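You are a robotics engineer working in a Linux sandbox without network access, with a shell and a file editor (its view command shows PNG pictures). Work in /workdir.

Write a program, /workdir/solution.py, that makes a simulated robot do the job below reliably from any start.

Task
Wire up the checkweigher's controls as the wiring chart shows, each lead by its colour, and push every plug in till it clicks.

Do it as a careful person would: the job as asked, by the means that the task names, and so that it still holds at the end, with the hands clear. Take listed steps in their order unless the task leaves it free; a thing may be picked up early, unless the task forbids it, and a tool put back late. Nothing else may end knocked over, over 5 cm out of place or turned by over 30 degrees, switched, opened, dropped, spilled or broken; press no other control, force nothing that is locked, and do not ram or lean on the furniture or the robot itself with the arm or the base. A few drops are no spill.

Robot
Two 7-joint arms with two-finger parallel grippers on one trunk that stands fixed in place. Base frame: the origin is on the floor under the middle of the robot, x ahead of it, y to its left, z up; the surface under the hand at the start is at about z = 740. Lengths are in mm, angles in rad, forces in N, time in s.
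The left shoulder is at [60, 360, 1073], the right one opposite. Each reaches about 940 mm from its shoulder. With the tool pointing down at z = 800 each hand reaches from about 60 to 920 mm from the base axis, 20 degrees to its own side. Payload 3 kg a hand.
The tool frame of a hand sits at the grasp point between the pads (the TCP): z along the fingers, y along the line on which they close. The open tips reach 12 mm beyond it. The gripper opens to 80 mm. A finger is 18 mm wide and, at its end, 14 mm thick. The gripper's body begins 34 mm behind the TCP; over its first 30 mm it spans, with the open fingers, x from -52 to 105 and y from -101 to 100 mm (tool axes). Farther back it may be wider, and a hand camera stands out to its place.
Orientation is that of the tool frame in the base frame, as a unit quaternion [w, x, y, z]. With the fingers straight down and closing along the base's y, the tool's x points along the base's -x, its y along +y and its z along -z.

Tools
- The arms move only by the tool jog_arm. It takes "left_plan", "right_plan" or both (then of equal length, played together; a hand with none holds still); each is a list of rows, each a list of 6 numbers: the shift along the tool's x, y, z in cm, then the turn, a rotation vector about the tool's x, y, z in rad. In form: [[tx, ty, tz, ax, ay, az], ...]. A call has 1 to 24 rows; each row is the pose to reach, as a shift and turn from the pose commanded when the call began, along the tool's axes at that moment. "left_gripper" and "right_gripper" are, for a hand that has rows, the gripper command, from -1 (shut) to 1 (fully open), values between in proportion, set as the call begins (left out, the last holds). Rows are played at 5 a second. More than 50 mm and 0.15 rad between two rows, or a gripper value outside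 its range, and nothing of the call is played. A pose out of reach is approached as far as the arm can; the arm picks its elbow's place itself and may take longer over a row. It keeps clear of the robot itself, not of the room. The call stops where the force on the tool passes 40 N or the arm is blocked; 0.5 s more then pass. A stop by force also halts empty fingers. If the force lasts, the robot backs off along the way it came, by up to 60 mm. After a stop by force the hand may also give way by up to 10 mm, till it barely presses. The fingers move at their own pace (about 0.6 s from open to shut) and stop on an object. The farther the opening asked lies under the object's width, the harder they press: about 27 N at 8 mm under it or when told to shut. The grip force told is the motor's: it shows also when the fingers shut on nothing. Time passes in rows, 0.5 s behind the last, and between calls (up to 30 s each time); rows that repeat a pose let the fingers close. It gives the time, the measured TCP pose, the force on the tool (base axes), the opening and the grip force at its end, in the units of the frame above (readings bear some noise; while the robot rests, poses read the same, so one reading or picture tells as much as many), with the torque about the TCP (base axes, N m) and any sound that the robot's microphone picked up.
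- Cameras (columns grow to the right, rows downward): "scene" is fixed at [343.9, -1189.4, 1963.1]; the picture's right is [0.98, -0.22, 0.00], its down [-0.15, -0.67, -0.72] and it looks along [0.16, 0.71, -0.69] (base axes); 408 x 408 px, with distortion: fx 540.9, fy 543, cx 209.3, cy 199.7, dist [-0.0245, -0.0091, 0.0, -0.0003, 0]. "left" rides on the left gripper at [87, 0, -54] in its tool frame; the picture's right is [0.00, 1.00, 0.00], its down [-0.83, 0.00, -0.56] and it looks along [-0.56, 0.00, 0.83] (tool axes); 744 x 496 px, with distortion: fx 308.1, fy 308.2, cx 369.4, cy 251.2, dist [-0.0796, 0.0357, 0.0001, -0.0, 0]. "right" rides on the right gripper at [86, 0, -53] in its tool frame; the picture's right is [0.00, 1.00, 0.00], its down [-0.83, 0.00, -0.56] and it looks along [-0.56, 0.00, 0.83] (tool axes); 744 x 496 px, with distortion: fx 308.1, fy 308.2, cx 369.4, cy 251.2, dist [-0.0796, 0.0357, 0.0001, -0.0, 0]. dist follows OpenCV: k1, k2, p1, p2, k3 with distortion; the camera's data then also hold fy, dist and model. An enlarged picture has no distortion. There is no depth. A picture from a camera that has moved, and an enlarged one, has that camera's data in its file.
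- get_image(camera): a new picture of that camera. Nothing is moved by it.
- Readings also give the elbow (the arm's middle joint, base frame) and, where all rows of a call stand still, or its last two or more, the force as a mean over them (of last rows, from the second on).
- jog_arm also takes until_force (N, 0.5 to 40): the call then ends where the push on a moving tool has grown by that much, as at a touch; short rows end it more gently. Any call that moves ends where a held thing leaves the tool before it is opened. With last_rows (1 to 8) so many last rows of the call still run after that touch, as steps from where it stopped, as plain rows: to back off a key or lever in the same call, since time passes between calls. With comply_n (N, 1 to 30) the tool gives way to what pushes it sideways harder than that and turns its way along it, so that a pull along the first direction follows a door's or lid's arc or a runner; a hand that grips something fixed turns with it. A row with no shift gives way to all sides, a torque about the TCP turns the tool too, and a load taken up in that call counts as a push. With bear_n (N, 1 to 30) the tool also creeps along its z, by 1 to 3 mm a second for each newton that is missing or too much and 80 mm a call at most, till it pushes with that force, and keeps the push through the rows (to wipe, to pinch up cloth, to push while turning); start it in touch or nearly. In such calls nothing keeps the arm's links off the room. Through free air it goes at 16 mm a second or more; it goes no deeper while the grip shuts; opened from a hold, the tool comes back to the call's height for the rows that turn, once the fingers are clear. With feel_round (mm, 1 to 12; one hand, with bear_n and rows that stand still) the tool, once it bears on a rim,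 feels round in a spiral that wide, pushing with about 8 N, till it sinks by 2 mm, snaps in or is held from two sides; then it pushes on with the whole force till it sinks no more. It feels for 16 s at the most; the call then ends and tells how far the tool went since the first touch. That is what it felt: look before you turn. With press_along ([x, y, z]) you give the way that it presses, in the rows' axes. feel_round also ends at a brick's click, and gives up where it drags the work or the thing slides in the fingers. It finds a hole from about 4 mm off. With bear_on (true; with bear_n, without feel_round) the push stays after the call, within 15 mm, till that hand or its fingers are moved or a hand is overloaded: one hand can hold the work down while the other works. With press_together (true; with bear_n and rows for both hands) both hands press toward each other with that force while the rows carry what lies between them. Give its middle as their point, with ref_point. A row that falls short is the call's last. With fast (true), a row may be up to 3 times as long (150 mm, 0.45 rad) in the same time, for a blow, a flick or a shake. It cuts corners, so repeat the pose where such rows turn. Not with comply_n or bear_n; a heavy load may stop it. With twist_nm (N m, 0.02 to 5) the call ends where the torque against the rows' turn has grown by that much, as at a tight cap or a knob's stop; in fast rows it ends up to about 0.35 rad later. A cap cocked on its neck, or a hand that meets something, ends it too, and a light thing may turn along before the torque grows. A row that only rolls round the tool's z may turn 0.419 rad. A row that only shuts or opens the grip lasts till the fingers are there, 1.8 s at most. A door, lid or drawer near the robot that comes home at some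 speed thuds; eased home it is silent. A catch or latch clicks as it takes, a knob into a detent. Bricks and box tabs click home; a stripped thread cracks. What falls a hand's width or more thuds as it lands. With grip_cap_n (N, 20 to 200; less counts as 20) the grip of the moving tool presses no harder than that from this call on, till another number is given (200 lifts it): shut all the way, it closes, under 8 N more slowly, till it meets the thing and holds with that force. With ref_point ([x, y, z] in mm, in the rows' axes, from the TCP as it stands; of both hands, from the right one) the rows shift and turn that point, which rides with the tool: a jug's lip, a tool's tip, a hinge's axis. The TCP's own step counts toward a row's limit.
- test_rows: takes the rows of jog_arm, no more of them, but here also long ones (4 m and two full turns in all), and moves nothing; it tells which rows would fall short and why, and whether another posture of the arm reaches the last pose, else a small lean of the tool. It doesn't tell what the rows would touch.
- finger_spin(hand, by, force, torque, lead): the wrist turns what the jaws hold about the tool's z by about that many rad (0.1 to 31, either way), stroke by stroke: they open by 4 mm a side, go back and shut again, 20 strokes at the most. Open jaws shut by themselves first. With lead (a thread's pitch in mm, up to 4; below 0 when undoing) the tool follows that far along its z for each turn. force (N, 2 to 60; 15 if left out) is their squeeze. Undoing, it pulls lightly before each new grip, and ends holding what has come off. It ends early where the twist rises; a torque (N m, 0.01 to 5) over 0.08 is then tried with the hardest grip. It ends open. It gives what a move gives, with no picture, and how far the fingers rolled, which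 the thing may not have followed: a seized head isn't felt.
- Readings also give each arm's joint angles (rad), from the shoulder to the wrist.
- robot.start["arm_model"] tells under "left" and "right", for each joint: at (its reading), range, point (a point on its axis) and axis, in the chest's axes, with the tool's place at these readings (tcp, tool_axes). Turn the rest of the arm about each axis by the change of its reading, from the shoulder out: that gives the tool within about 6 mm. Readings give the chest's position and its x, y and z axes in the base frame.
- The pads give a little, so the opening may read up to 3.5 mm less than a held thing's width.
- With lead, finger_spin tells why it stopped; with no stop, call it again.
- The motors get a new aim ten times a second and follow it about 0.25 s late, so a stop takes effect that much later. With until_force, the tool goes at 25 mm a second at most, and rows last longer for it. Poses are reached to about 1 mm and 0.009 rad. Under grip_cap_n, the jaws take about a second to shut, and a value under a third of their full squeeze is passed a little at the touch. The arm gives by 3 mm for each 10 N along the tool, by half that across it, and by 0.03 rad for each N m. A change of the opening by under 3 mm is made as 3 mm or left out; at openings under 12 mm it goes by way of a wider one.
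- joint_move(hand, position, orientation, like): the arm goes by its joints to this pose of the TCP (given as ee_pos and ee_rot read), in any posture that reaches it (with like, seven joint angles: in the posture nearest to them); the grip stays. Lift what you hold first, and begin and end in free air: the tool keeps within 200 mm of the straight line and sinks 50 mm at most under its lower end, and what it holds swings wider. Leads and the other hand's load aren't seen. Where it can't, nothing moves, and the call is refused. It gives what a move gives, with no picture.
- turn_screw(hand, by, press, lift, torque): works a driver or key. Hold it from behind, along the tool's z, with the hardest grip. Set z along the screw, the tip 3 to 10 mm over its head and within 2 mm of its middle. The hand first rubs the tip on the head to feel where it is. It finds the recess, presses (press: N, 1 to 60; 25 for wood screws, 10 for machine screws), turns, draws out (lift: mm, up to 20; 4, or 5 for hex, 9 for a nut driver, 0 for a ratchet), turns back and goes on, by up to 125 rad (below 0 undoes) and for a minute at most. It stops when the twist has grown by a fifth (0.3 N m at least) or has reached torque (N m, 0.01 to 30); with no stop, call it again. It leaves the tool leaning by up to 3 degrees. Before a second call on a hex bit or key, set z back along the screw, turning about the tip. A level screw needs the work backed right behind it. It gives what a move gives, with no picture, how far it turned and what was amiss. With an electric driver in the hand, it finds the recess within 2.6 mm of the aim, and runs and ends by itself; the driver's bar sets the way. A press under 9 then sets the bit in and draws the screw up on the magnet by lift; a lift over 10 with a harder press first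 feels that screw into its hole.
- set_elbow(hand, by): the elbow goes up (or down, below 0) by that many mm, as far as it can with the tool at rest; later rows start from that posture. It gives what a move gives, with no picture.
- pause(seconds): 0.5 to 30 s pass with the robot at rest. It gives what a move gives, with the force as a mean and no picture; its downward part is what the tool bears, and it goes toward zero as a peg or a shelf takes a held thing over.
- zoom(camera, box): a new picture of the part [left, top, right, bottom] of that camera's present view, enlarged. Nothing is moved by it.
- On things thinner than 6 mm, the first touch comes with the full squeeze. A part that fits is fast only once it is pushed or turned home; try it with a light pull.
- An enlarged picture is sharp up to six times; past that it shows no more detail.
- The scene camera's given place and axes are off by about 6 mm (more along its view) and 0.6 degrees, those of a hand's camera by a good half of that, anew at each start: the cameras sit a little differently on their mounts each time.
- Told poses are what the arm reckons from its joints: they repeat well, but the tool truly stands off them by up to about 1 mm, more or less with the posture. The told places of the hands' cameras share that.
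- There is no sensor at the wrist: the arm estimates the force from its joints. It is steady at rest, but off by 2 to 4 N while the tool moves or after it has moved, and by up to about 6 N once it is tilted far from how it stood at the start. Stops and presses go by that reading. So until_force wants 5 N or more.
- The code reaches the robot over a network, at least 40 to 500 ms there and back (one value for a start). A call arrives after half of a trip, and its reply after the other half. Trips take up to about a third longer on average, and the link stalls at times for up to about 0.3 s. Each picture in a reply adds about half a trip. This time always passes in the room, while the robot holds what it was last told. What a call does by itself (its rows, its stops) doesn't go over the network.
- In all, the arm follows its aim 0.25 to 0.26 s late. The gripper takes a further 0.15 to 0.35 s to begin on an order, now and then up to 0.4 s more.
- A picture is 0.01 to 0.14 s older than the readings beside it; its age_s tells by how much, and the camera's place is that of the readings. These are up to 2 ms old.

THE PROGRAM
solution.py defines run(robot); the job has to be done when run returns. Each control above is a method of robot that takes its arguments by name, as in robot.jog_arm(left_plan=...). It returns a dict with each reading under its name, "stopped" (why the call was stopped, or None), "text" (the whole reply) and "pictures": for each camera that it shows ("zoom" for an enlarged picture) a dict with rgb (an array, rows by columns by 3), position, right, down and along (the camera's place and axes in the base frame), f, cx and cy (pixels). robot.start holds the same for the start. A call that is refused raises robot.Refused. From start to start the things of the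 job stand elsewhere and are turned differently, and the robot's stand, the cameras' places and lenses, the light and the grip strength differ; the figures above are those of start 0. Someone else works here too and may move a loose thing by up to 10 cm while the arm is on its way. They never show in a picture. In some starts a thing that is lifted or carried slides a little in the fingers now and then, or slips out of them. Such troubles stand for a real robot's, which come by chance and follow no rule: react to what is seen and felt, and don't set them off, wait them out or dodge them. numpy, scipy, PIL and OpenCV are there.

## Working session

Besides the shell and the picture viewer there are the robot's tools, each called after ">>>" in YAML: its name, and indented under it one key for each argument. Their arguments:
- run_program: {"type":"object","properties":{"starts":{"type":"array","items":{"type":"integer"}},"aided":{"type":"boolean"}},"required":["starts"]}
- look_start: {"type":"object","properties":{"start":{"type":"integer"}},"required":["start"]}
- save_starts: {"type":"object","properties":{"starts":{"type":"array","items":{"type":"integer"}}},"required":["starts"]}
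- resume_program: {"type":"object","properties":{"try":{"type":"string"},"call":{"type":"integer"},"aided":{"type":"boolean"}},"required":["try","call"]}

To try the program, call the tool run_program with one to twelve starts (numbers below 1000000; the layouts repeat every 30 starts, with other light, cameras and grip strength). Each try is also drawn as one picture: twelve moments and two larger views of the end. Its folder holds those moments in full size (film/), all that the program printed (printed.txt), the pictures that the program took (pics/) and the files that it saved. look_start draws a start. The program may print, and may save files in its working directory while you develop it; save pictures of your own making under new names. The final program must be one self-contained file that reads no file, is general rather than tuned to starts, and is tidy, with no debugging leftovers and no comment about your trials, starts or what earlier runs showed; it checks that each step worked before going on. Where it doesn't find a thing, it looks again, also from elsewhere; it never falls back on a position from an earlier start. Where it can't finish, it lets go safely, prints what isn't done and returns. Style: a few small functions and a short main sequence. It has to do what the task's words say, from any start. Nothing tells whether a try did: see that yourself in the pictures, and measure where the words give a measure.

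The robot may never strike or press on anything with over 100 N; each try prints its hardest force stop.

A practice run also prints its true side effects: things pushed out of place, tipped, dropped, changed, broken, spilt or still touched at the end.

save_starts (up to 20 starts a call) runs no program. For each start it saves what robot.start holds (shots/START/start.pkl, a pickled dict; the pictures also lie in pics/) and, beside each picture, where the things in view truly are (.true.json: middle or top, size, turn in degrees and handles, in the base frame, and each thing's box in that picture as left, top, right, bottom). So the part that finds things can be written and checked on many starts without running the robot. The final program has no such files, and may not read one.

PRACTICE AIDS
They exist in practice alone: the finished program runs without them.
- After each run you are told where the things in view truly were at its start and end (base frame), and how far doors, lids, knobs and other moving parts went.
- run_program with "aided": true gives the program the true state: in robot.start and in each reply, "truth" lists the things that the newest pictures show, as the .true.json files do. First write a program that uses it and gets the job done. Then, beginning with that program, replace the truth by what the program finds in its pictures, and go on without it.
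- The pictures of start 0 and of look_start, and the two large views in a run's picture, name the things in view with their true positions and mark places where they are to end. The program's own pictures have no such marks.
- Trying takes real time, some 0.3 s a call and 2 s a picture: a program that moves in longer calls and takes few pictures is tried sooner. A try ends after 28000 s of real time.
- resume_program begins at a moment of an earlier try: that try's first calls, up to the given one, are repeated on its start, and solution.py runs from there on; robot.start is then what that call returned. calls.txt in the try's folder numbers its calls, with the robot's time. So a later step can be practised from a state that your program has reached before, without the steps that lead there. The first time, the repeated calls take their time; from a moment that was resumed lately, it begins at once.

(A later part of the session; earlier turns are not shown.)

```bash
cd /workdir; python3 dev/sm.py 12
```

```text
===== 012_start1 #262 
#133   close [-115.2 312.7] 58.92 1.00 0.58  < yellow photo eye left >
#156   entry -41 -10 covered 153.86 -> 21.48  < red belt encoder right >
#164   held [-0.2 1.2 -1.2] -0.17 0.56 13.50  < red belt encoder right >
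===== 012_start2 #272 
#37   held [0.1 2.0 -0.5] 0.46 0.50 13.30  < blue reject valve right >
#57   held [0.0 1.9 -0.2] 1.16 0.49 13.30  < blue port 4 right >
#92   entry -17 0 covered 129.62 -> 23.25  < green port 1 left >
#95    ! [] stopped in row 3 (left hand): the force on the tool changed by as much as was asked; the commanded pose now lies on the row's line, as far  < green port 1 left >
#96   grasp [-0.5 0.4 5.5] 13.30 [0.3 -0.7 0.0]  < green port 1 left >
#100   held [0.6 1.2 -4.1] -6.32 0.49 13.30  < green port 1 left >
#111   entry -13 0 covered 151.51 -> 24.21  < green port 1 left >
#121   before [-3.9 -1.3 -0.1] [-0.9 0.4 -0.3]  < green port 1 left >
#136   grasp [-1.0 0.6 2.5] 13.30 [1.9 0.5 0.4]  < yellow photo eye left >
#140   held [1.1 1.2 -2.7] 0.35 0.60 13.30  < yellow photo eye left >
#152   entry -40 12 covered 152.09 -> 24.07  < yellow port 2 left >
#160   held [0.3 1.2 -2.2] 0.64 0.56 13.30  < yellow port 2 left >
#175   entry -23 -3 covered 152.53 -> 23.68  < red belt encoder right >
#183   held [-0.4 2.0 -0.5] -0.53 0.53 13.30  < red belt encoder right >
#203   held [-0.6 1.8 -0.1] 0.80 0.45 13.30  < red port 3 right >
#224   held [-0.2 1.7 -0.8] 0.20 0.47 13.30  < black warning beacon right >
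#244   held [0.6 1.7 0.2] 0.65 0.43 13.60  < black port 5 right >
===== 012_start3 #266 
#94   entry -12 0 covered 174.25 -> 24.43  < green port 1 right >
#97    ! [] stopped in row 3 (right hand): the force on the tool changed by as much as was asked; the commanded pose now lies on the row's line, as fa  < green port 1 right >
#98   grasp [0.4 0.3 4.5] 13.30 [-0.1 -1.0 0.3]  < green port 1 right >
#102   held [-1.2 0.5 -2.5] -6.00 0.52 13.30  < green port 1 right >
#160   entry -23 -3 covered 162.10 -> 23.96  < red belt encoder right >
#221   entry -20 0 covered 168.52 -> 18.90  < black port 5 right >
#241  check reject valve [1.9 0.8 0.0] -0.58 0.42  <  >
#255  check load cell [-0.8 0.0 0.0] -0.21 0.45  <  >
#264  check load cell [-1.3 0.3 0.0] -0.23 0.44  <  >
===== 012_start4 #364 Not done: the yellow lead is not plugged into port 2.
Not done: the black lead is not plugged into warning beacon.

#156   entry -40 34 covered 139.84 -> 17.79  < red port 3 right >
#159    ! [] stopped in row 3 (right hand): the force on the tool changed by as much as was asked; the commanded pose now lies on the row's line, as f  < red port 3 right >
#160   grasp [1.3 -0.3 3.2] 0.00 [1.1 -1.2 3.3]  < red port 3 right >
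#169   entry 29 0 covered 337.30 -> 24.99  < red port 3 right >
#189   entry -40 14 covered 162.40 -> 25.01  < red belt encoder right >
#193   grasp [-0.2 0.4 3.1] 0.00 [-0.7 -0.9 8.4]  < red belt encoder right >
#201   entry 18 -3 covered 147.68 -> 22.79  < red belt encoder right >
#257    ! []  OUT OF REACH  < black port 5 right >
#258  check warning beacon [1.6 0.1 0.0] -0.37 0.01  <  >
#259    ! []  OUT OF REACH  < black port 5 right >
#261    ! []  OUT OF REACH  < black port 5 right >
#263    ! []  OUT OF REACH  < black port 5 right >
#265    ! []  OUT OF REACH  < black port 5 right >
#267    ! []  OUT OF REACH  < black port 5 right >
#269    ! []  OUT OF REACH  < black port 5 right >
#270  check port 2 [0.3 -0.8 0.0] -0.20 0.15  <  >
#271    ! []  OUT OF REACH  < black port 5 right >
#272    ! []  OUT OF REACH  < black port 5 right >
#281  seen yellow [-26.8 31.3] 159.34 0.33 0.25  <  >
#286  seen yellow [-24.6 30.7] 171.49 0.32 0.23  <  >
#293    ! []  OUT OF REACH  < black port 5 right >
#295    ! []  OUT OF REACH  < black port 5 right >
#297    ! []  OUT OF REACH  < black port 5 right >
#299    ! []  OUT OF REACH  < black port 5 right >
#301    ! []  OUT OF REACH  < black port 5 right >
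#303  seen black [-50.1 -365.0] 146.68 0.26 0.29  <  >
#304    ! []  OUT OF REACH  < black port 5 right >
#306    ! []  OUT OF REACH  < black port 5 right >
#308    ! []  OUT OF REACH  < black port 5 right >
#310    ! []  OUT OF REACH  < black port 5 right >
#312    ! []  OUT OF REACH  < black port 5 right >
#315    ! []  OUT OF REACH  < black port 5 right >
#324  seen yellow [-27.1 31.3] 159.30 0.35 0.24  <  >
#327  seen yellow [-25.5 18.9] 158.06 0.26 0.23  <  >
#330  seen yellow [-26.5 38.6] 163.50 0.30 0.24  <  >
#337    ! []  OUT OF REACH  < black port 5 right >
#339    ! []  OUT OF REACH  < black port 5 right >
#341    ! []  OUT OF REACH  < black port 5 right >
#343    ! []  OUT OF REACH  < black port 5 right >
#345    ! []  OUT OF REACH  < black port 5 right >
#347    ! []  OUT OF REACH  < black port 5 right >
#349    ! []  OUT OF REACH  < black port 5 right >
#351    ! []  OUT OF REACH  < black port 5 right >
#353    ! []  OUT OF REACH  < black port 5 right >
#355    ! []  OUT OF REACH  < black port 5 right >
#358    ! []  OUT OF REACH  < black port 5 right >
===== 012_start5 #257 
#100   held [-1.4 -0.6 2.2] -5.32 0.56 13.50  < green port 1 left >
#156   entry -22 0 covered 159.34 -> 22.32  < red belt encoder right >
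#221   entry -16 0 covered 162.67 -> 24.92  < black port 5 right >
===== 012_start7 #266 
#133   entry -40 -21 covered 110.32 -> 20.81  < yellow port 2 left >
#136    ! [] stopped in row 3 (left hand): the force on the tool changed by as much as was asked; the commanded pose now lies on the row's line, as fa  < yellow port 2 left >
#137   grasp [-0.7 -0.2 3.0] 0.00 [-2.4 0.5 1.7]  < yellow port 2 left >
#145   entry -40 -3 covered 179.78 -> 22.38  < yellow port 2 left >
#153   held [-1.0 -0.7 1.7] 6.67 0.58 13.50  < yellow port 2 left >
#226  seen black [-130.7 -236.8] 21.47 0.42 0.32  <  >
#230   entry -31 0 covered 261.74 -> 21.21  < black port 5 right >
===== 012_start8 #287 
#22 cal right [709.6 31.7 779.7] 0.01 [1.08, -0.765, 0.336, 0.0, -0.004, -0.005] 21 0.31  <  >
#30 cal right [709.0 31.0 779.7] 0.18 [0.007, -1.045, 0.359, -0.003, -0.003, -0.007] 43 0.32  <  >
#141   entry -40 0 covered 158.22 -> 23.39  < yellow port 2 left >
#144    ! [] stopped in row 3 (left hand): the force on the tool changed by as much as was asked; the commanded pose now lies on the row's line, as fa  < yellow port 2 left >
#149   held [-0.8 0.2 -2.0] 0.50 0.56 13.50  < yellow port 2 left >
#164   entry -44 23 covered 157.02 -> 23.17  < red port 3 right >
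#168   grasp [-0.9 0.8 2.8] 3.30 [-1.1 -0.4 1.7]  < red port 3 right >
#181   grasp [-1.1 0.9 2.0] 13.50 [-1.1 -0.4 -0.7]  < red port 3 right >
#194  seen red [-26.1 23.9] -177.78 0.26 0.26  <  >
#198   entry -40 21 covered 142.96 -> 19.48  < red belt encoder right >
#201    ! [] stopped in row 3 (right hand): the force on the tool changed by as much as was asked; the commanded pose now lies on the row's line, as f  < red belt encoder right >
#202   grasp [-0.7 1.1 3.8] 0.00 [-1.8 0.1 1.6]  < red belt encoder right >
#210   close [-123.1 -210.8] -55.48 0.94 0.53  < red belt encoder right >
#235   grasp [0.2 -0.2 0.8] 13.80 [-2.8 -0.5 6.2]  < black warning beacon right >
#251   entry -7 0 covered 282.81 -> 19.91  < black port 5 right >
#269  check belt encoder [1.1 -0.7 0.0] -0.89 0.44  <  >
#271  check reject valve [2.3 -0.5 0.0] 0.27 0.40  <  >
#273  check port 5 [2.1 -0.3 0.0] 0.64 0.33  <  >
#275  check port 4 [1.6 -0.3 0.0] 0.27 0.42  <  >
#285  check load cell [1.2 0.0 0.0] 0.23 0.45  <  >
===== 012_start9 #300 
#156   entry 1 -3 covered 58.56 -> 24.53  < red belt encoder right >
#164   held [-2.8 -0.1 4.1] -8.69 0.41 13.50  < red belt encoder right >
#183   entry -40 -8 covered 610.37 -> 19.49  < red belt encoder right >
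#186    ! [] stopped in row 3 (right hand): the force on the tool changed by as much as was asked; the commanded pose now lies on the row's line, as f  < red belt encoder right >
#187   grasp [-0.1 -0.5 6.2] 12.90 [-2.6 -1.2 1.7]  < red belt encoder right >
#191   held [-0.1 -0.3 -6.5] 0.17 0.34 12.90  < red belt encoder right >
#194    ! [] stopped in row 7 (right hand): the force on the tool changed by as much as was asked; the commanded pose now lies on the row's line, as f  < red belt encoder right >
===== 012_start10 #289 
#37   held [-0.8 1.7 -0.2] 0.40 0.58 13.50  < blue reject valve right >
#57   held [-0.8 1.8 -0.0] 0.38 0.59 13.80  < blue port 4 right >
#133   entry -35 0 covered 180.64 -> 20.86  < yellow port 2 left >
#140    ! []  OUT OF REACH  < yellow port 2 left >
#143    ! [] stopped in row 7 (left hand): the force on the tool changed by as much as was asked; the commanded pose now lies on the row's line, as fa  < yellow port 2 left >
#151   entry -10 0 covered 113.58 -> 23.79  < yellow port 2 left >
#182   held [1.8 1.7 0.6] 0.45 0.59 13.80  < red belt encoder right >
#198   grasp [-2.1 0.7 -0.2] 13.80 [0.0 -0.9 1.1]  < red port 3 right >
#202   held [0.7 2.0 0.2] 0.01 0.57 13.80  < red port 3 right >
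#223   held [2.5 2.0 -0.1] 0.36 0.51 13.80  < black warning beacon right >
#235   entry -21 -2 covered 137.66 -> 24.69  < black port 5 right >
#243   held [1.7 1.5 0.5] 0.31 0.49 13.80  < black port 5 right >
#253  check belt encoder [-1.5 0.6 0.0] -0.96 0.47  <  >
#262  check belt encoder [-1.6 0.7 0.0] -0.65 0.48  <  >
#271  check belt encoder [-1.5 0.7 0.0] -1.01 0.47  <  >
===== 012_start11 #613 Not done: the black lead is not plugged into port 5.

#37   held [0.5 1.2 0.4] 0.53 0.62 13.60  < blue reject valve right >
#156   entry 1 -3 covered 50.43 -> 22.34  < red port 3 right >
#164   held [-1.9 1.0 1.5] -4.69 0.62 13.60  < red port 3 right >
#184   held [1.3 1.1 -0.6] 1.76 0.62 13.40  < red belt encoder right >
#199   entry -40 16 covered 155.91 -> 11.58  < black port 5 right >
#202    ! [] stopped in row 3 (right hand): the force on the tool changed by as much as was asked; the commanded pose now lies on the row's line, as f  < black port 5 right >
#203   grasp [-0.5 -0.4 3.6] 0.00 [-0.6 0.2 1.0]  < black port 5 right >
#212   entry -27 3 covered 154.16 -> 22.44  < black port 5 right >
#220   held [0.5 1.3 1.3] 4.92 0.58 13.60  < black port 5 right >
#223   push [8.7 0.4 -3.3] [-22.1 -1.1 0.3] 13.40   < black port 5 right >
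#233   close [-106.8 -244.2] 143.77 0.59 0.40  < black warning beacon right >
#239   close [-107.0 -244.0] 143.65 0.57 0.40  < black warning beacon right >
#245   close [-107.0 -243.7] 144.13 0.58 0.40  < black warning beacon right >
#251   close [-106.8 -244.2] 143.58 0.58 0.40  < black warning beacon right >
#257   close [-106.7 -243.7] 143.79 0.56 0.40  < black warning beacon right >
#263   close [-106.8 -244.0] 143.72 0.58 0.40  < black warning beacon right >
#269  check port 5 [-2.4 0.3 0.0] -0.16 0.40  <  >
#278  check port 5 [-2.3 0.6 0.0] -0.53 0.40  <  >
#287  check port 5 [-1.9 0.7 0.0] -0.64 0.40  <  >
#308  check photo eye [-1.0 -0.2 0.0] 0.67 0.48  <  >
#325  seen black [-132.8 -223.8] -32.19 0.26 0.33  <  >
#328   entry -40 -15 covered 180.67 -> 18.72  < black warning beacon right >
#331    ! [] stopped in row 3 (right hand): the force on the tool changed by as much as was asked; the commanded pose now lies on the row's line, as f  < black warning beacon right >
#332   grasp [0.5 0.2 3.4] 0.00 [-1.5 1.3 3.1]  < black warning beacon right >
#344  seen black [-172.0 -76.2] 18.39 0.26 0.34  <  >
#347   entry -40 24 covered 321.21 -> 22.21  < black port 5 right >
#350    ! [] stopped in row 3 (right hand): the force on the tool changed by as much as was asked; the commanded pose now lies on the row's line, as f  < black port 5 right >
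#351   grasp [0.2 -1.8 3.9] 0.00 [0.6 -2.7 1.2]  < black port 5 right >
#363  seen black [-185.6 -77.1] 21.74 0.26 0.37  <  >
#366   close [-184.2 -77.5] -156.98 0.37 0.36  < black port 5 right >
#380   entry -40 -23 covered 190.96 -> 20.51  < black warning beacon right >
#383    ! [] stopped in row 3 (right hand): the force on the tool changed by as much as was asked; the commanded pose now lies on the row's line, as f  < black warning beacon right >
#384   grasp [-0.4 1.4 3.3] 0.00 [-0.4 1.6 2.3]  < black warning beacon right >
#387    ! ['heard: pop']    < black warning beacon right >
#401   entry -40 22 covered 364.08 -> 17.79  < black warning beacon right >
#403    ! [] stopped in row 18 (right hand): the force on the tool changed by as much as was asked; the commanded pose now lies on the row's line, as   < black warning beacon right >
#403   grasp [-19.7 5.9 4.8] 38.90 [-1.2 1.2 -1.4]  < black warning beacon right >
#419   entry -4 15 covered 350.25 -> 22.93  < black warning beacon right >
#421    ! [] stopped in row 9 (right hand): the force on the tool changed by as much as was asked; the commanded pose now lies on the row's line, as f  < black warning beacon right >
#421   grasp [-3.5 1.6 13.5] 34.10 [-0.6 0.6 0.7]  < black warning beacon right >
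#437   entry -40 35 covered 355.64 -> 20.90  < black warning beacon right >
#440    ! [] stopped in row 3 (right hand): the force on the tool changed by as much as was asked; the commanded pose now lies on the row's line, as f  < black warning beacon right >
#441   grasp [0.3 -0.6 3.6] 0.00 [-0.4 0.6 1.5]  < black warning beacon right >
#457   close [-48.8 -320.7] -58.20 0.57 0.42  < black warning beacon right >
#460    ! [] stopped in row 3 (right hand): the force on the tool changed by as much as was asked; the commanded pose now lies on the row's line, as f  < black warning beacon right >
#461   grasp [-4.2 -2.8 7.1] 16.30 [-13.8 -3.7 12.8]  < black warning beacon right >
#465  check belt encoder [6.4 1.7 0.0] 3.42 0.24  <  >
#489   entry -40 -5 covered 219.88 -> 6.63  < red belt encoder right >
#492    ! [] stopped in row 3 (right hand): the force on the tool changed by as much as was asked; the commanded pose now lies on the row's line, as f  < red belt encoder right >
#493   grasp [0.2 -0.4 3.2] 13.20 [-0.3 2.0 3.4]  < red belt encoder right >
#497   held [0.3 0.9 -3.6] -0.66 0.53 13.20  < red belt encoder right >
#500    ! [] stopped in row 7 (right hand): the force on the tool changed by as much as was asked; the commanded pose now lies on the row's line, as f  < red belt encoder right >
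#536   close [-49.5 -312.2] -55.30 0.66 0.57  < black warning beacon right >
#540   grasp [-5.7 -1.7 0.2] 13.40 [-17.7 -3.1 4.3]  < black warning beacon right >
#544   held [-3.7 1.3 -0.3] 1.13 0.52 13.40  < black warning beacon right >
#547    ! [] stopped in row 7 (right hand): the force on the tool passed its limit at 40 N (the readings are from after the stop); the commanded pose   < black warning beacon right >
#547   push [8.5 0.2 -0.1] [-1.1 1.1 -0.3] 13.40   < black warning beacon right >
#550   held [-3.5 0.9 -0.1] 0.88 0.57 13.40  < black warning beacon right >
#568  check warning beacon [-1.1 0.5 0.0] -0.50 0.48  <  >
#579  check belt encoder [-1.7 0.9 0.0] -1.81 0.45  <  >
#604  check photo eye [-0.9 0.1 0.0] 0.70 0.49  <  >
```

```bash
cd /workdir; ls; ls dev; wc -l dev/p1.py dev/p2.py dev/p3.py dev/rec.py; cat dev/p1.py
```

```text
dev
pics
runs
shots
solution.py
start0
v
base.py
cam.py
ent.py
fitrail.py
lg.py
m20.py
maps.py
mk.sh
p1.py
p2.py
p2_v1.py
p2b.py
p3.py
p3_v1.py
pics.py
probe.py
prof.py
rec.py
show.py
sm.py
st.py
st2.py
t1.py
t2.py
t3.py
t4.py
t5.py
t6.py
t7.py
tri.py
v1.py
zs.py
  170 dev/p1.py
  158 dev/p2.py
  361 dev/p3.py
   38 dev/rec.py
  727 total
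"""Wires the checkweigher: finds the rail and the plugs by camera, and clicks each plug into its socket."""
import cv2
import numpy as np
from scipy.ndimage import map_coordinates
from scipy.optimize import least_squares
from scipy.spatial.transform import Rotation

UP = np.array([0.0, 0.0, 1.0])
TABLE_Z = 740.0
SOCKET_Z = TABLE_Z + 39.7
PLUG_Z = TABLE_Z + 7.3  # the axis of a plug that lies on the table
GRIP_Z = TABLE_Z + 15.7  # the TCP when it grips such a plug, with the fingertips just off the table
CARRY_Z = TABLE_Z + 78.0
# The wiring chart: each lead's colour with its two sockets, in the order of work.
CHART = {"blue": ("port 4", "reject valve"), "green": ("port 1", "load cell"), "yellow": ("port 2", "photo eye"),
         "red": ("port 3", "belt encoder"), "black": ("port 5", "warning beacon")}
# The sockets' places along the rail, in mm to the left of port 3.
SOCKETS = {"photo eye": 285.0, "load cell": 185.0, "port 1": 84.0, "port 2": 42.0, "port 3": 0.0, "port 4": -42.0,
           "port 5": -84.0, "reject valve": -180.0, "belt encoder": -270.0, "warning beacon": -355.0}
PLATE_EDGE = -33.0  # the rail's foot plate reaches out to here, in mm from the sockets
BODY_HALF, PIN_TIP = 11.3, 29.1  # mm from the middle of a plug's coloured body
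SEATED = -20.5  # where that middle stands, from its socket, when the plug is home
HUES = {"red": (0, 9), "yellow": (45, 12), "green": (130, 35), "blue": (222, 25)}  # middle and half width, degrees
FINGER_ROW = 330  # the fingers fill a hand camera's picture from this row on
LEAN = 25.0  # the hand leans back by this many degrees, so that its body clears the devices


# ---------------------------------------------------------------- geometry and pictures

def unit(v):
    return v / np.linalg.norm(v, axis=-1, keepdims=True)


def heading(yaw):
    return np.array([np.cos(np.radians(yaw)), np.sin(np.radians(yaw)), 0.0])


def tool_axes(yaw, lean, roll=0.0):
    """The tool's axes with the fingers down, then swung forward by lean and turned by yaw (degrees)."""
    return Rotation.from_euler("ZYX", [yaw, -lean, roll], degrees=True).as_matrix() @ np.diag([-1.0, 1.0, -1.0])


class Rail:
    """The row of sockets. Its frame has the origin at port 3, x into the sockets and y along the row."""

    def __init__(self, x, y, yaw):
        self.origin, self.yaw = np.array([x, y, SOCKET_Z]), yaw
        self.axes = np.array([heading(yaw), heading(yaw + 90), UP])

    def point(self, ahead, left, up=0.0):
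        return self.origin + np.array([ahead, left, up]) @ self.axes

    def socket(self, name):
        return self.point(0, SOCKETS[name])

    def local(self, points):
        return (points - self.origin) @ self.axes.T


class View:
    """A picture with its camera. mount holds the camera's shift (mm) and turn (rad) from its told place."""

    def __init__(self, picture, mount=np.zeros(6)):
        self.picture, self.rgb = picture, picture["rgb"]
        told = np.array([picture["right"], picture["down"], picture["along"]], float).T
        self.eye = np.array(picture["position"], float) + told @ mount[:3]
        self.axes = told @ Rotation.from_rotvec(mount[3:]).as_matrix()
        self.focal = np.array([picture["f"], picture.get("fy", picture["f"])])
        self.centre = np.array([picture["cx"], picture["cy"]])
        self.dist = picture.get("dist", np.zeros(5))

    def project(self, points):
        local = (points - self.eye) @ self.axes
        flat = local[..., :2] / np.maximum(local[..., 2:], 1.0)
        r2 = np.minimum((flat ** 2).sum(-1, keepdims=True), 4.0)
        return self.centre + self.focal * flat * (1 + self.dist[0] * r2 + self.dist[1] * r2 ** 2)

    def shows(self, points, margin=0):
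        pixel = self.project(points)
        return ((pixel >= margin) & (pixel < np.array(self.rgb.shape[1::-1]) - margin)).all(-1)

    def sample(self, image, points):
        """The image's values where a grid of points in space appears."""
        pixel = self.project(points).astype(np.float32)
        return cv2.remap(image, pixel[..., 0], pixel[..., 1], cv2.INTER_LINEAR)


def plane_grid(origin, row_axis, rows, column_axis, columns):
    return origin + rows[:, None, None] * row_axis + columns[None, :, None] * column_axis


# ---------------------------------------------------------------- finding the rail

def socket_map(view, face_x):
    """How much each spot of the upright plane x = face_x looks like a socket; returns a lookup for points."""
    heights, lefts = np.arange(-90.0, 90.0), np.arange(-750.0, 750.0)
    grid = plane_grid(np.array([face_x, 0, SOCKET_Z]), UP, heights, heading(90), lefts)
    grey = view.sample(view.rgb.mean(2).astype(np.float32), grid)
    radius = np.hypot(*np.mgrid[-12:13, -12:13])
    ring = cv2.GaussianBlur(((radius > 4.3) & (radius < 9.5)).astype(np.float32), (0, 0), 1.2)
    match = np.pad(cv2.matchTemplate(grey, ring, cv2.TM_CCOEFF_NORMED), 12)
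    hole = np.pad(cv2.matchTemplate(grey, ring[5:-5, 5:-5], cv2.TM_CCOEFF_NORMED), 7)
    score = cv2.dilate(np.clip(match, 0, 1) * np.clip(hole, 0, 1) * view.shows(grid, 10), np.ones((3, 3)))

    def lookup(points):
        hit = view.eye + (points - view.eye) * (face_x - view.eye[0]) / (points[..., :1] - view.eye[0])
        return map_coordinates(score, [hit[..., 2] - SOCKET_Z - heights[0], hit[..., 1] - lefts[0]], order=1)
    return lookup


def find_rail(view):
    """The rail's place that puts most of its sockets on socket-like spots, or None."""
    lefts, offsets = np.arange(-300.0, 300.0, 2), np.array(list(SOCKETS.values()))
    best = (0.0, None)
    for face_x in np.arange(view.eye[0] + 150, 900, 50):
        lookup, aheads = socket_map(view, face_x), face_x + np.arange(-26.0, 26.0, 2)
        origins = plane_grid(UP * SOCKET_Z, heading(0), aheads, heading(90), lefts)
        for yaw in np.arange(-20.0, 20.5, 1.0):
            total = lookup(origins[:, :, None] + offsets[:, None] * heading(yaw + 90)).sum(-1)
            i, j = np.unravel_index(total.argmax(), total.shape)
            if total[i, j] > best[0]:
                best = (total[i, j], Rail(aheads[i], lefts[j], yaw))
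    return best[1] if best[0] > 2.0 else None


def socket_centre(view, rail, name, reach):
    """The point of the rail's face, within reach of the socket, round which the picture is most symmetric."""
    guess, scale, size = rail.socket(name), 4, 11
    if not view.shows(guess, 25) or unit(guess - view.eye) @ rail.axes[0] < 0.45:
        return None
    span = np.arange(-(reach + size) * scale, (reach + size) * scale + 1) / scale
    patch = view.sample(view.rgb.astype(np.float32), plane_grid(guess, UP, span, rail.axes[1], span))
    radius = np.hypot(*np.mgrid[-size * scale:size * scale + 1, -size * scale:size * scale + 1]) / scale
    inner = slice(size * scale, -size * scale)

    def total(image, weights):
        return cv2.filter2D(image, cv2.CV_64F, weights)[inner, inner]

    patch = (patch - patch.mean((0, 1))).astype(np.float64)
    rings = [np.clip(1 - np.abs(radius - r) / 0.6, 0, 1) for r in np.arange(0, size - 0.5, 0.6)]
    disc = sum(rings)
    level = (total(patch, disc) ** 2).sum(-1) / disc.sum()
    explained = sum((total(patch, ring) ** 2).sum(-1) / ring.sum() for ring in rings) - level
    share = explained / (total((patch ** 2).sum(-1), disc) - level + 20 * disc.sum())
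    i, j = np.unravel_index(share.argmax(), share.shape)
    if share[i, j] < 0.6 or min(i, j) == 0 or max(i, j) == len(share) - 1:
        return None
    peak = [(a - c) / (2 * (a - 2 * b + c)) for a, b, c in (share[i - 1:i + 2, j], share[i, j - 1:j + 2])]
    return guess + ((i + peak[0]) / scale - reach) * UP + ((j + peak[1]) / scale - reach) * rail.axes[1]


def fit_rail(pictures, rail, mount):
    """Fits the rail's place and the camera's mounting to the sockets in several pictures."""
    for reach in (10, 4):
        seen = []
        for picture in pictures:
            view = View(picture, mount)
            centres = {name: socket_centre(view, rail, name, reach) for name in SOCKETS}
            seen += [(picture, name, unit((c - view.eye) @ view.axes)) for name, c in centres.items() if c is not None]

        def misses(guess):
            place, errors = Rail(*guess[:3]), [guess[3:] / [3, 3, 6, 0.006, 0.006, 0.006]]
            for picture, name, ray in seen:
                view = View(picture, guess[3:])
                errors.append(np.cross((place.socket(name) - view.eye) @ view.axes, ray) / 0.4)
            return np.concatenate(errors)

        fit = least_squares(misses, [*rail.origin[:2], rail.yaw, *mount], loss="soft_l1", x_scale="jac")
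        rail, mount = Rail(*fit.x[:3]), fit.x[3:]
    return rail, mount, len(seen), np.sqrt(np.mean(fit.fun[6:] ** 2)) * 0.4
```

```bash
cd /workdir; cat dev/p2.py
```

```text
# ---------------------------------------------------------------- finding the plugs

class Plug:
    """The middle of a plug's coloured body, the way its pin points, and how well a picture bore that out."""

    def __init__(self, centre, direction, score=0.0):
        self.centre, self.direction, self.score = centre, direction, score
        self.yaw = np.degrees(np.arctan2(direction[1], direction[0]))
        self.pitch = np.degrees(np.arcsin(direction[2]))
        self.axes = np.array([direction, heading(self.yaw + 90), np.cross(direction, heading(self.yaw + 90))])


def ramp(value, low, high):
    return np.clip((value - low) / (high - low), 0, 1)


def colour_masks(rgb, seen):
    """A soft mask for each lead colour in a picture of the grey table."""
    pale = seen & (rgb.min(2) > 0.65 * rgb.max(2))
    grey = np.median(rgb[pale], axis=0) if pale.any() else 160.0
    hue, saturation, value = cv2.split(cv2.cvtColor((rgb / grey).astype(np.float32), cv2.COLOR_RGB2HSV))
    vivid = ramp(saturation, 0.25, 0.55) * ramp(value, 0.08, 0.2)
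    masks = {colour: vivid * ramp(np.abs((hue - middle + 180) % 360 - 180), width + 6, width)
             for colour, (middle, width) in HUES.items()}
    around = cv2.morphologyEx(cv2.blur(value * seen, (5, 5)), cv2.MORPH_CLOSE, np.ones((31, 31)))
    masks["black"] = ramp(value / (around + 0.01), 0.66, 0.45) * (1 - np.clip(2 * sum(masks.values()), 0, 1))
    return {colour: (mask * seen).astype(np.float32) for colour, mask in masks.items()}


class TableMap:
    """The table in front of the rail as one view shows it: a 1 mm grid at the plugs' height, with a mask per colour."""
    AHEAD, LEFT = np.arange(-420.0, 0.0), np.arange(-700.0, 650.0)

    def __init__(self, view, rail):
        self.view, self.rail = view, rail
        grid = plane_grid(rail.point(0, 0, PLUG_Z - SOCKET_Z), rail.axes[0], self.AHEAD, rail.axes[1], self.LEFT)
        self.seen = view.shows(grid, 2) & (view.project(grid)[..., 1] < FINGER_ROW)
        self.masks = colour_masks(view.sample(view.rgb, grid).astype(np.float32), self.seen)
        self.masks["black"][self.AHEAD > PLATE_EDGE - 6] = 0

    def cells(self, points):
        """The rows and columns of the map in which the camera sees these points."""
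        eye = self.view.eye
        local = self.rail.local(eye + (points - eye) * (PLUG_Z - eye[2]) / (points[..., 2:] - eye[2]))
        return np.array([local[..., 0] - self.AHEAD[0], local[..., 1] - self.LEFT[0]])

    def likeness(self, colour, centres, yaw):
        """How well plugs at these centres would cover the colour's mask and leave their surroundings free of it."""
        axis, sight = heading(yaw), unit(centres.mean(0) - self.view.eye)
        across = unit(np.cross(axis, sight))
        end = BODY_HALF + 4.5 * abs(axis @ sight) / np.linalg.norm(np.cross(axis, sight))

        def cover(along, beside):
            spots = plane_grid(np.zeros(3), axis, np.array(along), across, np.array(beside)).reshape(-1, 3)
            return map_coordinates(self.masks[colour], self.cells(centres[:, None] + spots), order=1).mean(1)

        def free(along, beside):  # one side may lie in shadow or next to a cable
            lesser, greater = np.sort([cover(along, [-beside]), cover(along, [beside])], axis=0)
            return 1 - 0.55 * lesser - 0.15 * greater

        body = cover(np.linspace(1.5 - end, end - 1.5, 7), [-4.8, -3, 3, 4.8])
        tail = cover(-end - np.array([3, 6, 9, 12, 18, 24]), [-1, 1])
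        front = cover(end + np.array([3, 6, 14, 20, 26]), [-3, 0, 3])
        return (body ** 2 * (0.4 + 0.6 * tail) * (1 - 0.7 * front)
                * free(np.linspace(-9, 9, 5), 9) * free(-end - np.array([2, 4, 7, 10]), 6.5))

    def candidates(self, colour):
        """What looks like a loose plug of this colour, best first."""
        disc = (np.hypot(*np.mgrid[-5:6, -5:6]) <= 5).astype(np.float32)
        thick = cv2.GaussianBlur(cv2.filter2D(self.masks[colour], -1, disc / disc.sum()), (0, 0), 2)
        thick[self.AHEAD > PLATE_EDGE] = 0
        peaks = np.argwhere((thick > 0.55) & (thick == cv2.dilate(thick, np.ones((11, 11)))))
        steps, yaws = np.arange(-9.0, 10, 1.5), np.arange(-180, 180, 8)
        nearby = plane_grid(np.zeros(3), heading(0), steps, heading(90), steps).reshape(-1, 3)
        found, kept = [], []
        for i, j in peaks[np.argsort(-thick[tuple(peaks.T)])][:20]:
            spots = self.rail.point(self.AHEAD[i], self.LEFT[j], PLUG_Z - SOCKET_Z) + nearby
            scores = np.array([self.likeness(colour, spots, yaw) for yaw in yaws])
            a, b = np.unravel_index(scores.argmax(), scores.shape)
            found.append(Plug(spots[b], heading(yaws[a]), scores[a, b]))
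        for plug in sorted(found, key=lambda p: -p.score):
            if plug.score > 0.25 and all(np.linalg.norm(plug.centre - other.centre) > 13 for other in kept):
                kept.append(plug)
        return kept

    def clutter(self, plug, colour, hanging, points):
        """How much there is over these points of the table besides the plug; hanging names the leads in sockets."""
        raised = points + 33 * ramp(self.rail.local(points)[..., :1], -190, -60) * UP
        ends = [tuple(self.cells(plug.centre + s * plug.direction)[::-1].round().astype(int).tolist()) for s in (-70, 24)]
        total = 1 - map_coordinates(self.seen.astype(np.float32), self.cells(points), order=1, mode="nearest")
        for name, mask in self.masks.items():
            if name in (colour, "black"):
                mask = cv2.line(mask.copy(), *ends, 0, 22)
            total += map_coordinates(mask, self.cells(raised if name in hanging else points), order=1)
        return ramp(total, 0.3, 0.8)


def plug_lines(*lines):
    """Lines on a plug's surface, each from one (station, radius, angle from the camera's side) to another."""
    station, radius, angle = np.linspace(*np.moveaxis(np.array(lines, float), 1, 0), 9, axis=1).transpose(2, 0, 1)
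    half = np.stack([station, radius * np.sin(np.radians(angle)), radius * np.cos(np.radians(angle))], -1)
    return np.concatenate([half, half * [1, -1, 1]])


BODY_LINES = [[(-9.5, 6.9, 90), (11, 6.9, 90)], [(12, 7.4, 90), (19.5, 7.4, 90)], [(-13, 4.2, 90), (-21, 2.9, 90)],
              [(11.3, 6.9, 0), (11.3, 6.9, 65)], [(-11.3, 4.8, 90), (-10.3, 6.5, 90)]]
SLEEVE_LINES = [[(-11.3, 4.4, 0), (-11.3, 4.4, 80)], [(-21.2, 2.9, 0), (-21.2, 2.9, 90)]]
LOOSE_LINES = plug_lines(*BODY_LINES, [(20, 7.2, 0), (20, 7.2, 65)], [(22, 2.7, 90), (27, 2.7, 90)])
SEATED_LINES = plug_lines(*BODY_LINES, *SLEEVE_LINES, [(-24, 2.2, 90), (-32, 2.2, 90)])
HELD_LINES = plug_lines(*SLEEVE_LINES, [(20, 7.3, 0), (20, 7.3, 45)], [(11.3, 6.9, 0), (11.3, 6.9, 50)],
                        [(-9.6, 6.9, 75), (-9.6, 6.9, 145)])


def edge_lookup(view, blur):
    """Returns a function that tells, from 0 to 1, how well curves in space follow edges in the picture."""
    gy, gx = np.gradient(cv2.GaussianBlur(np.sqrt(view.rgb.astype(np.float32)), (0, 0), blur), axis=(0, 1))
    tensor = np.dstack([(a * b).sum(2) for a, b in ((gx, gx), (gx, gy), (gy, gy))])
    floor = 4 * np.median(np.sqrt(tensor[..., 0] + tensor[..., 2])) + 0.06 / blur

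    def lookup(curves):
        pixel = view.project(curves).astype(np.float32)
        tx, ty = np.moveaxis(unit(np.gradient(pixel, axis=-2)), -1, 0)
        values = cv2.remap(tensor, pixel.reshape(len(pixel), -1, 2), None, cv2.INTER_LINEAR)
        xx, xy, yy = np.moveaxis(values.reshape(*tx.shape, 3), -1, 0)
        across = np.sqrt(np.maximum(xx * ty ** 2 - 2 * xy * tx * ty + yy * tx ** 2, 0))
        along = np.sqrt(np.maximum(xx * tx ** 2 + 2 * xy * tx * ty + yy * ty ** 2, 0))
        return (np.maximum(across - along, 0) / (across + floor)).mean((1, 2))
    return lookup


def fit_plug(view, plug, lines, blur, spans):
    """Moves a plug till its lines lie on the picture's edges, blurred by blur (mm).

    spans tells how far it may be off (mm): ahead, sideways, sideways at its nut alone, up at its rear, up at its nut.
    """
    on_edges = edge_lookup(view, blur * view.focal[0] / ((plug.centre - view.eye) @ view.axes[:, 2]))

    def placed(shares):
        ahead, left, swing, rear_up, nut_up = (shares * spans).T
        direction = unit(np.c_[np.full(len(shares), 30), swing, nut_up - rear_up] @ plug.axes)
        return plug.centre + np.c_[ahead - 10, left, rear_up] @ plug.axes + 10 * direction, direction

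    def score(shares):
        centre, direction = placed(shares)
        side = unit(np.cross(view.eye - centre, direction))
        frames = np.stack([direction, side, np.cross(direction, side)], 1)
        return on_edges(centre[:, None, None] + lines @ frames[:, None]) - 0.05 * (shares ** 2).sum(1)

    random, free = np.random.default_rng(0), np.array(spans) > 0
    shares = random.uniform(-1, 1, (16000, 5)) * free
    for spread in (0.1, 0.07, 0.05, 0.03, 0.02, 0.01):
        scores = np.concatenate([score(part) for part in np.array_split(shares, 8)])
        best = shares[np.argsort(-scores)[:40]]
        shares = np.r_[best, np.repeat(best, 40, 0) + random.normal(0, spread, (1600, 5)) * free]
    centre, direction = placed(best[:1])
    return Plug(centre[0], direction[0], scores.max())
```

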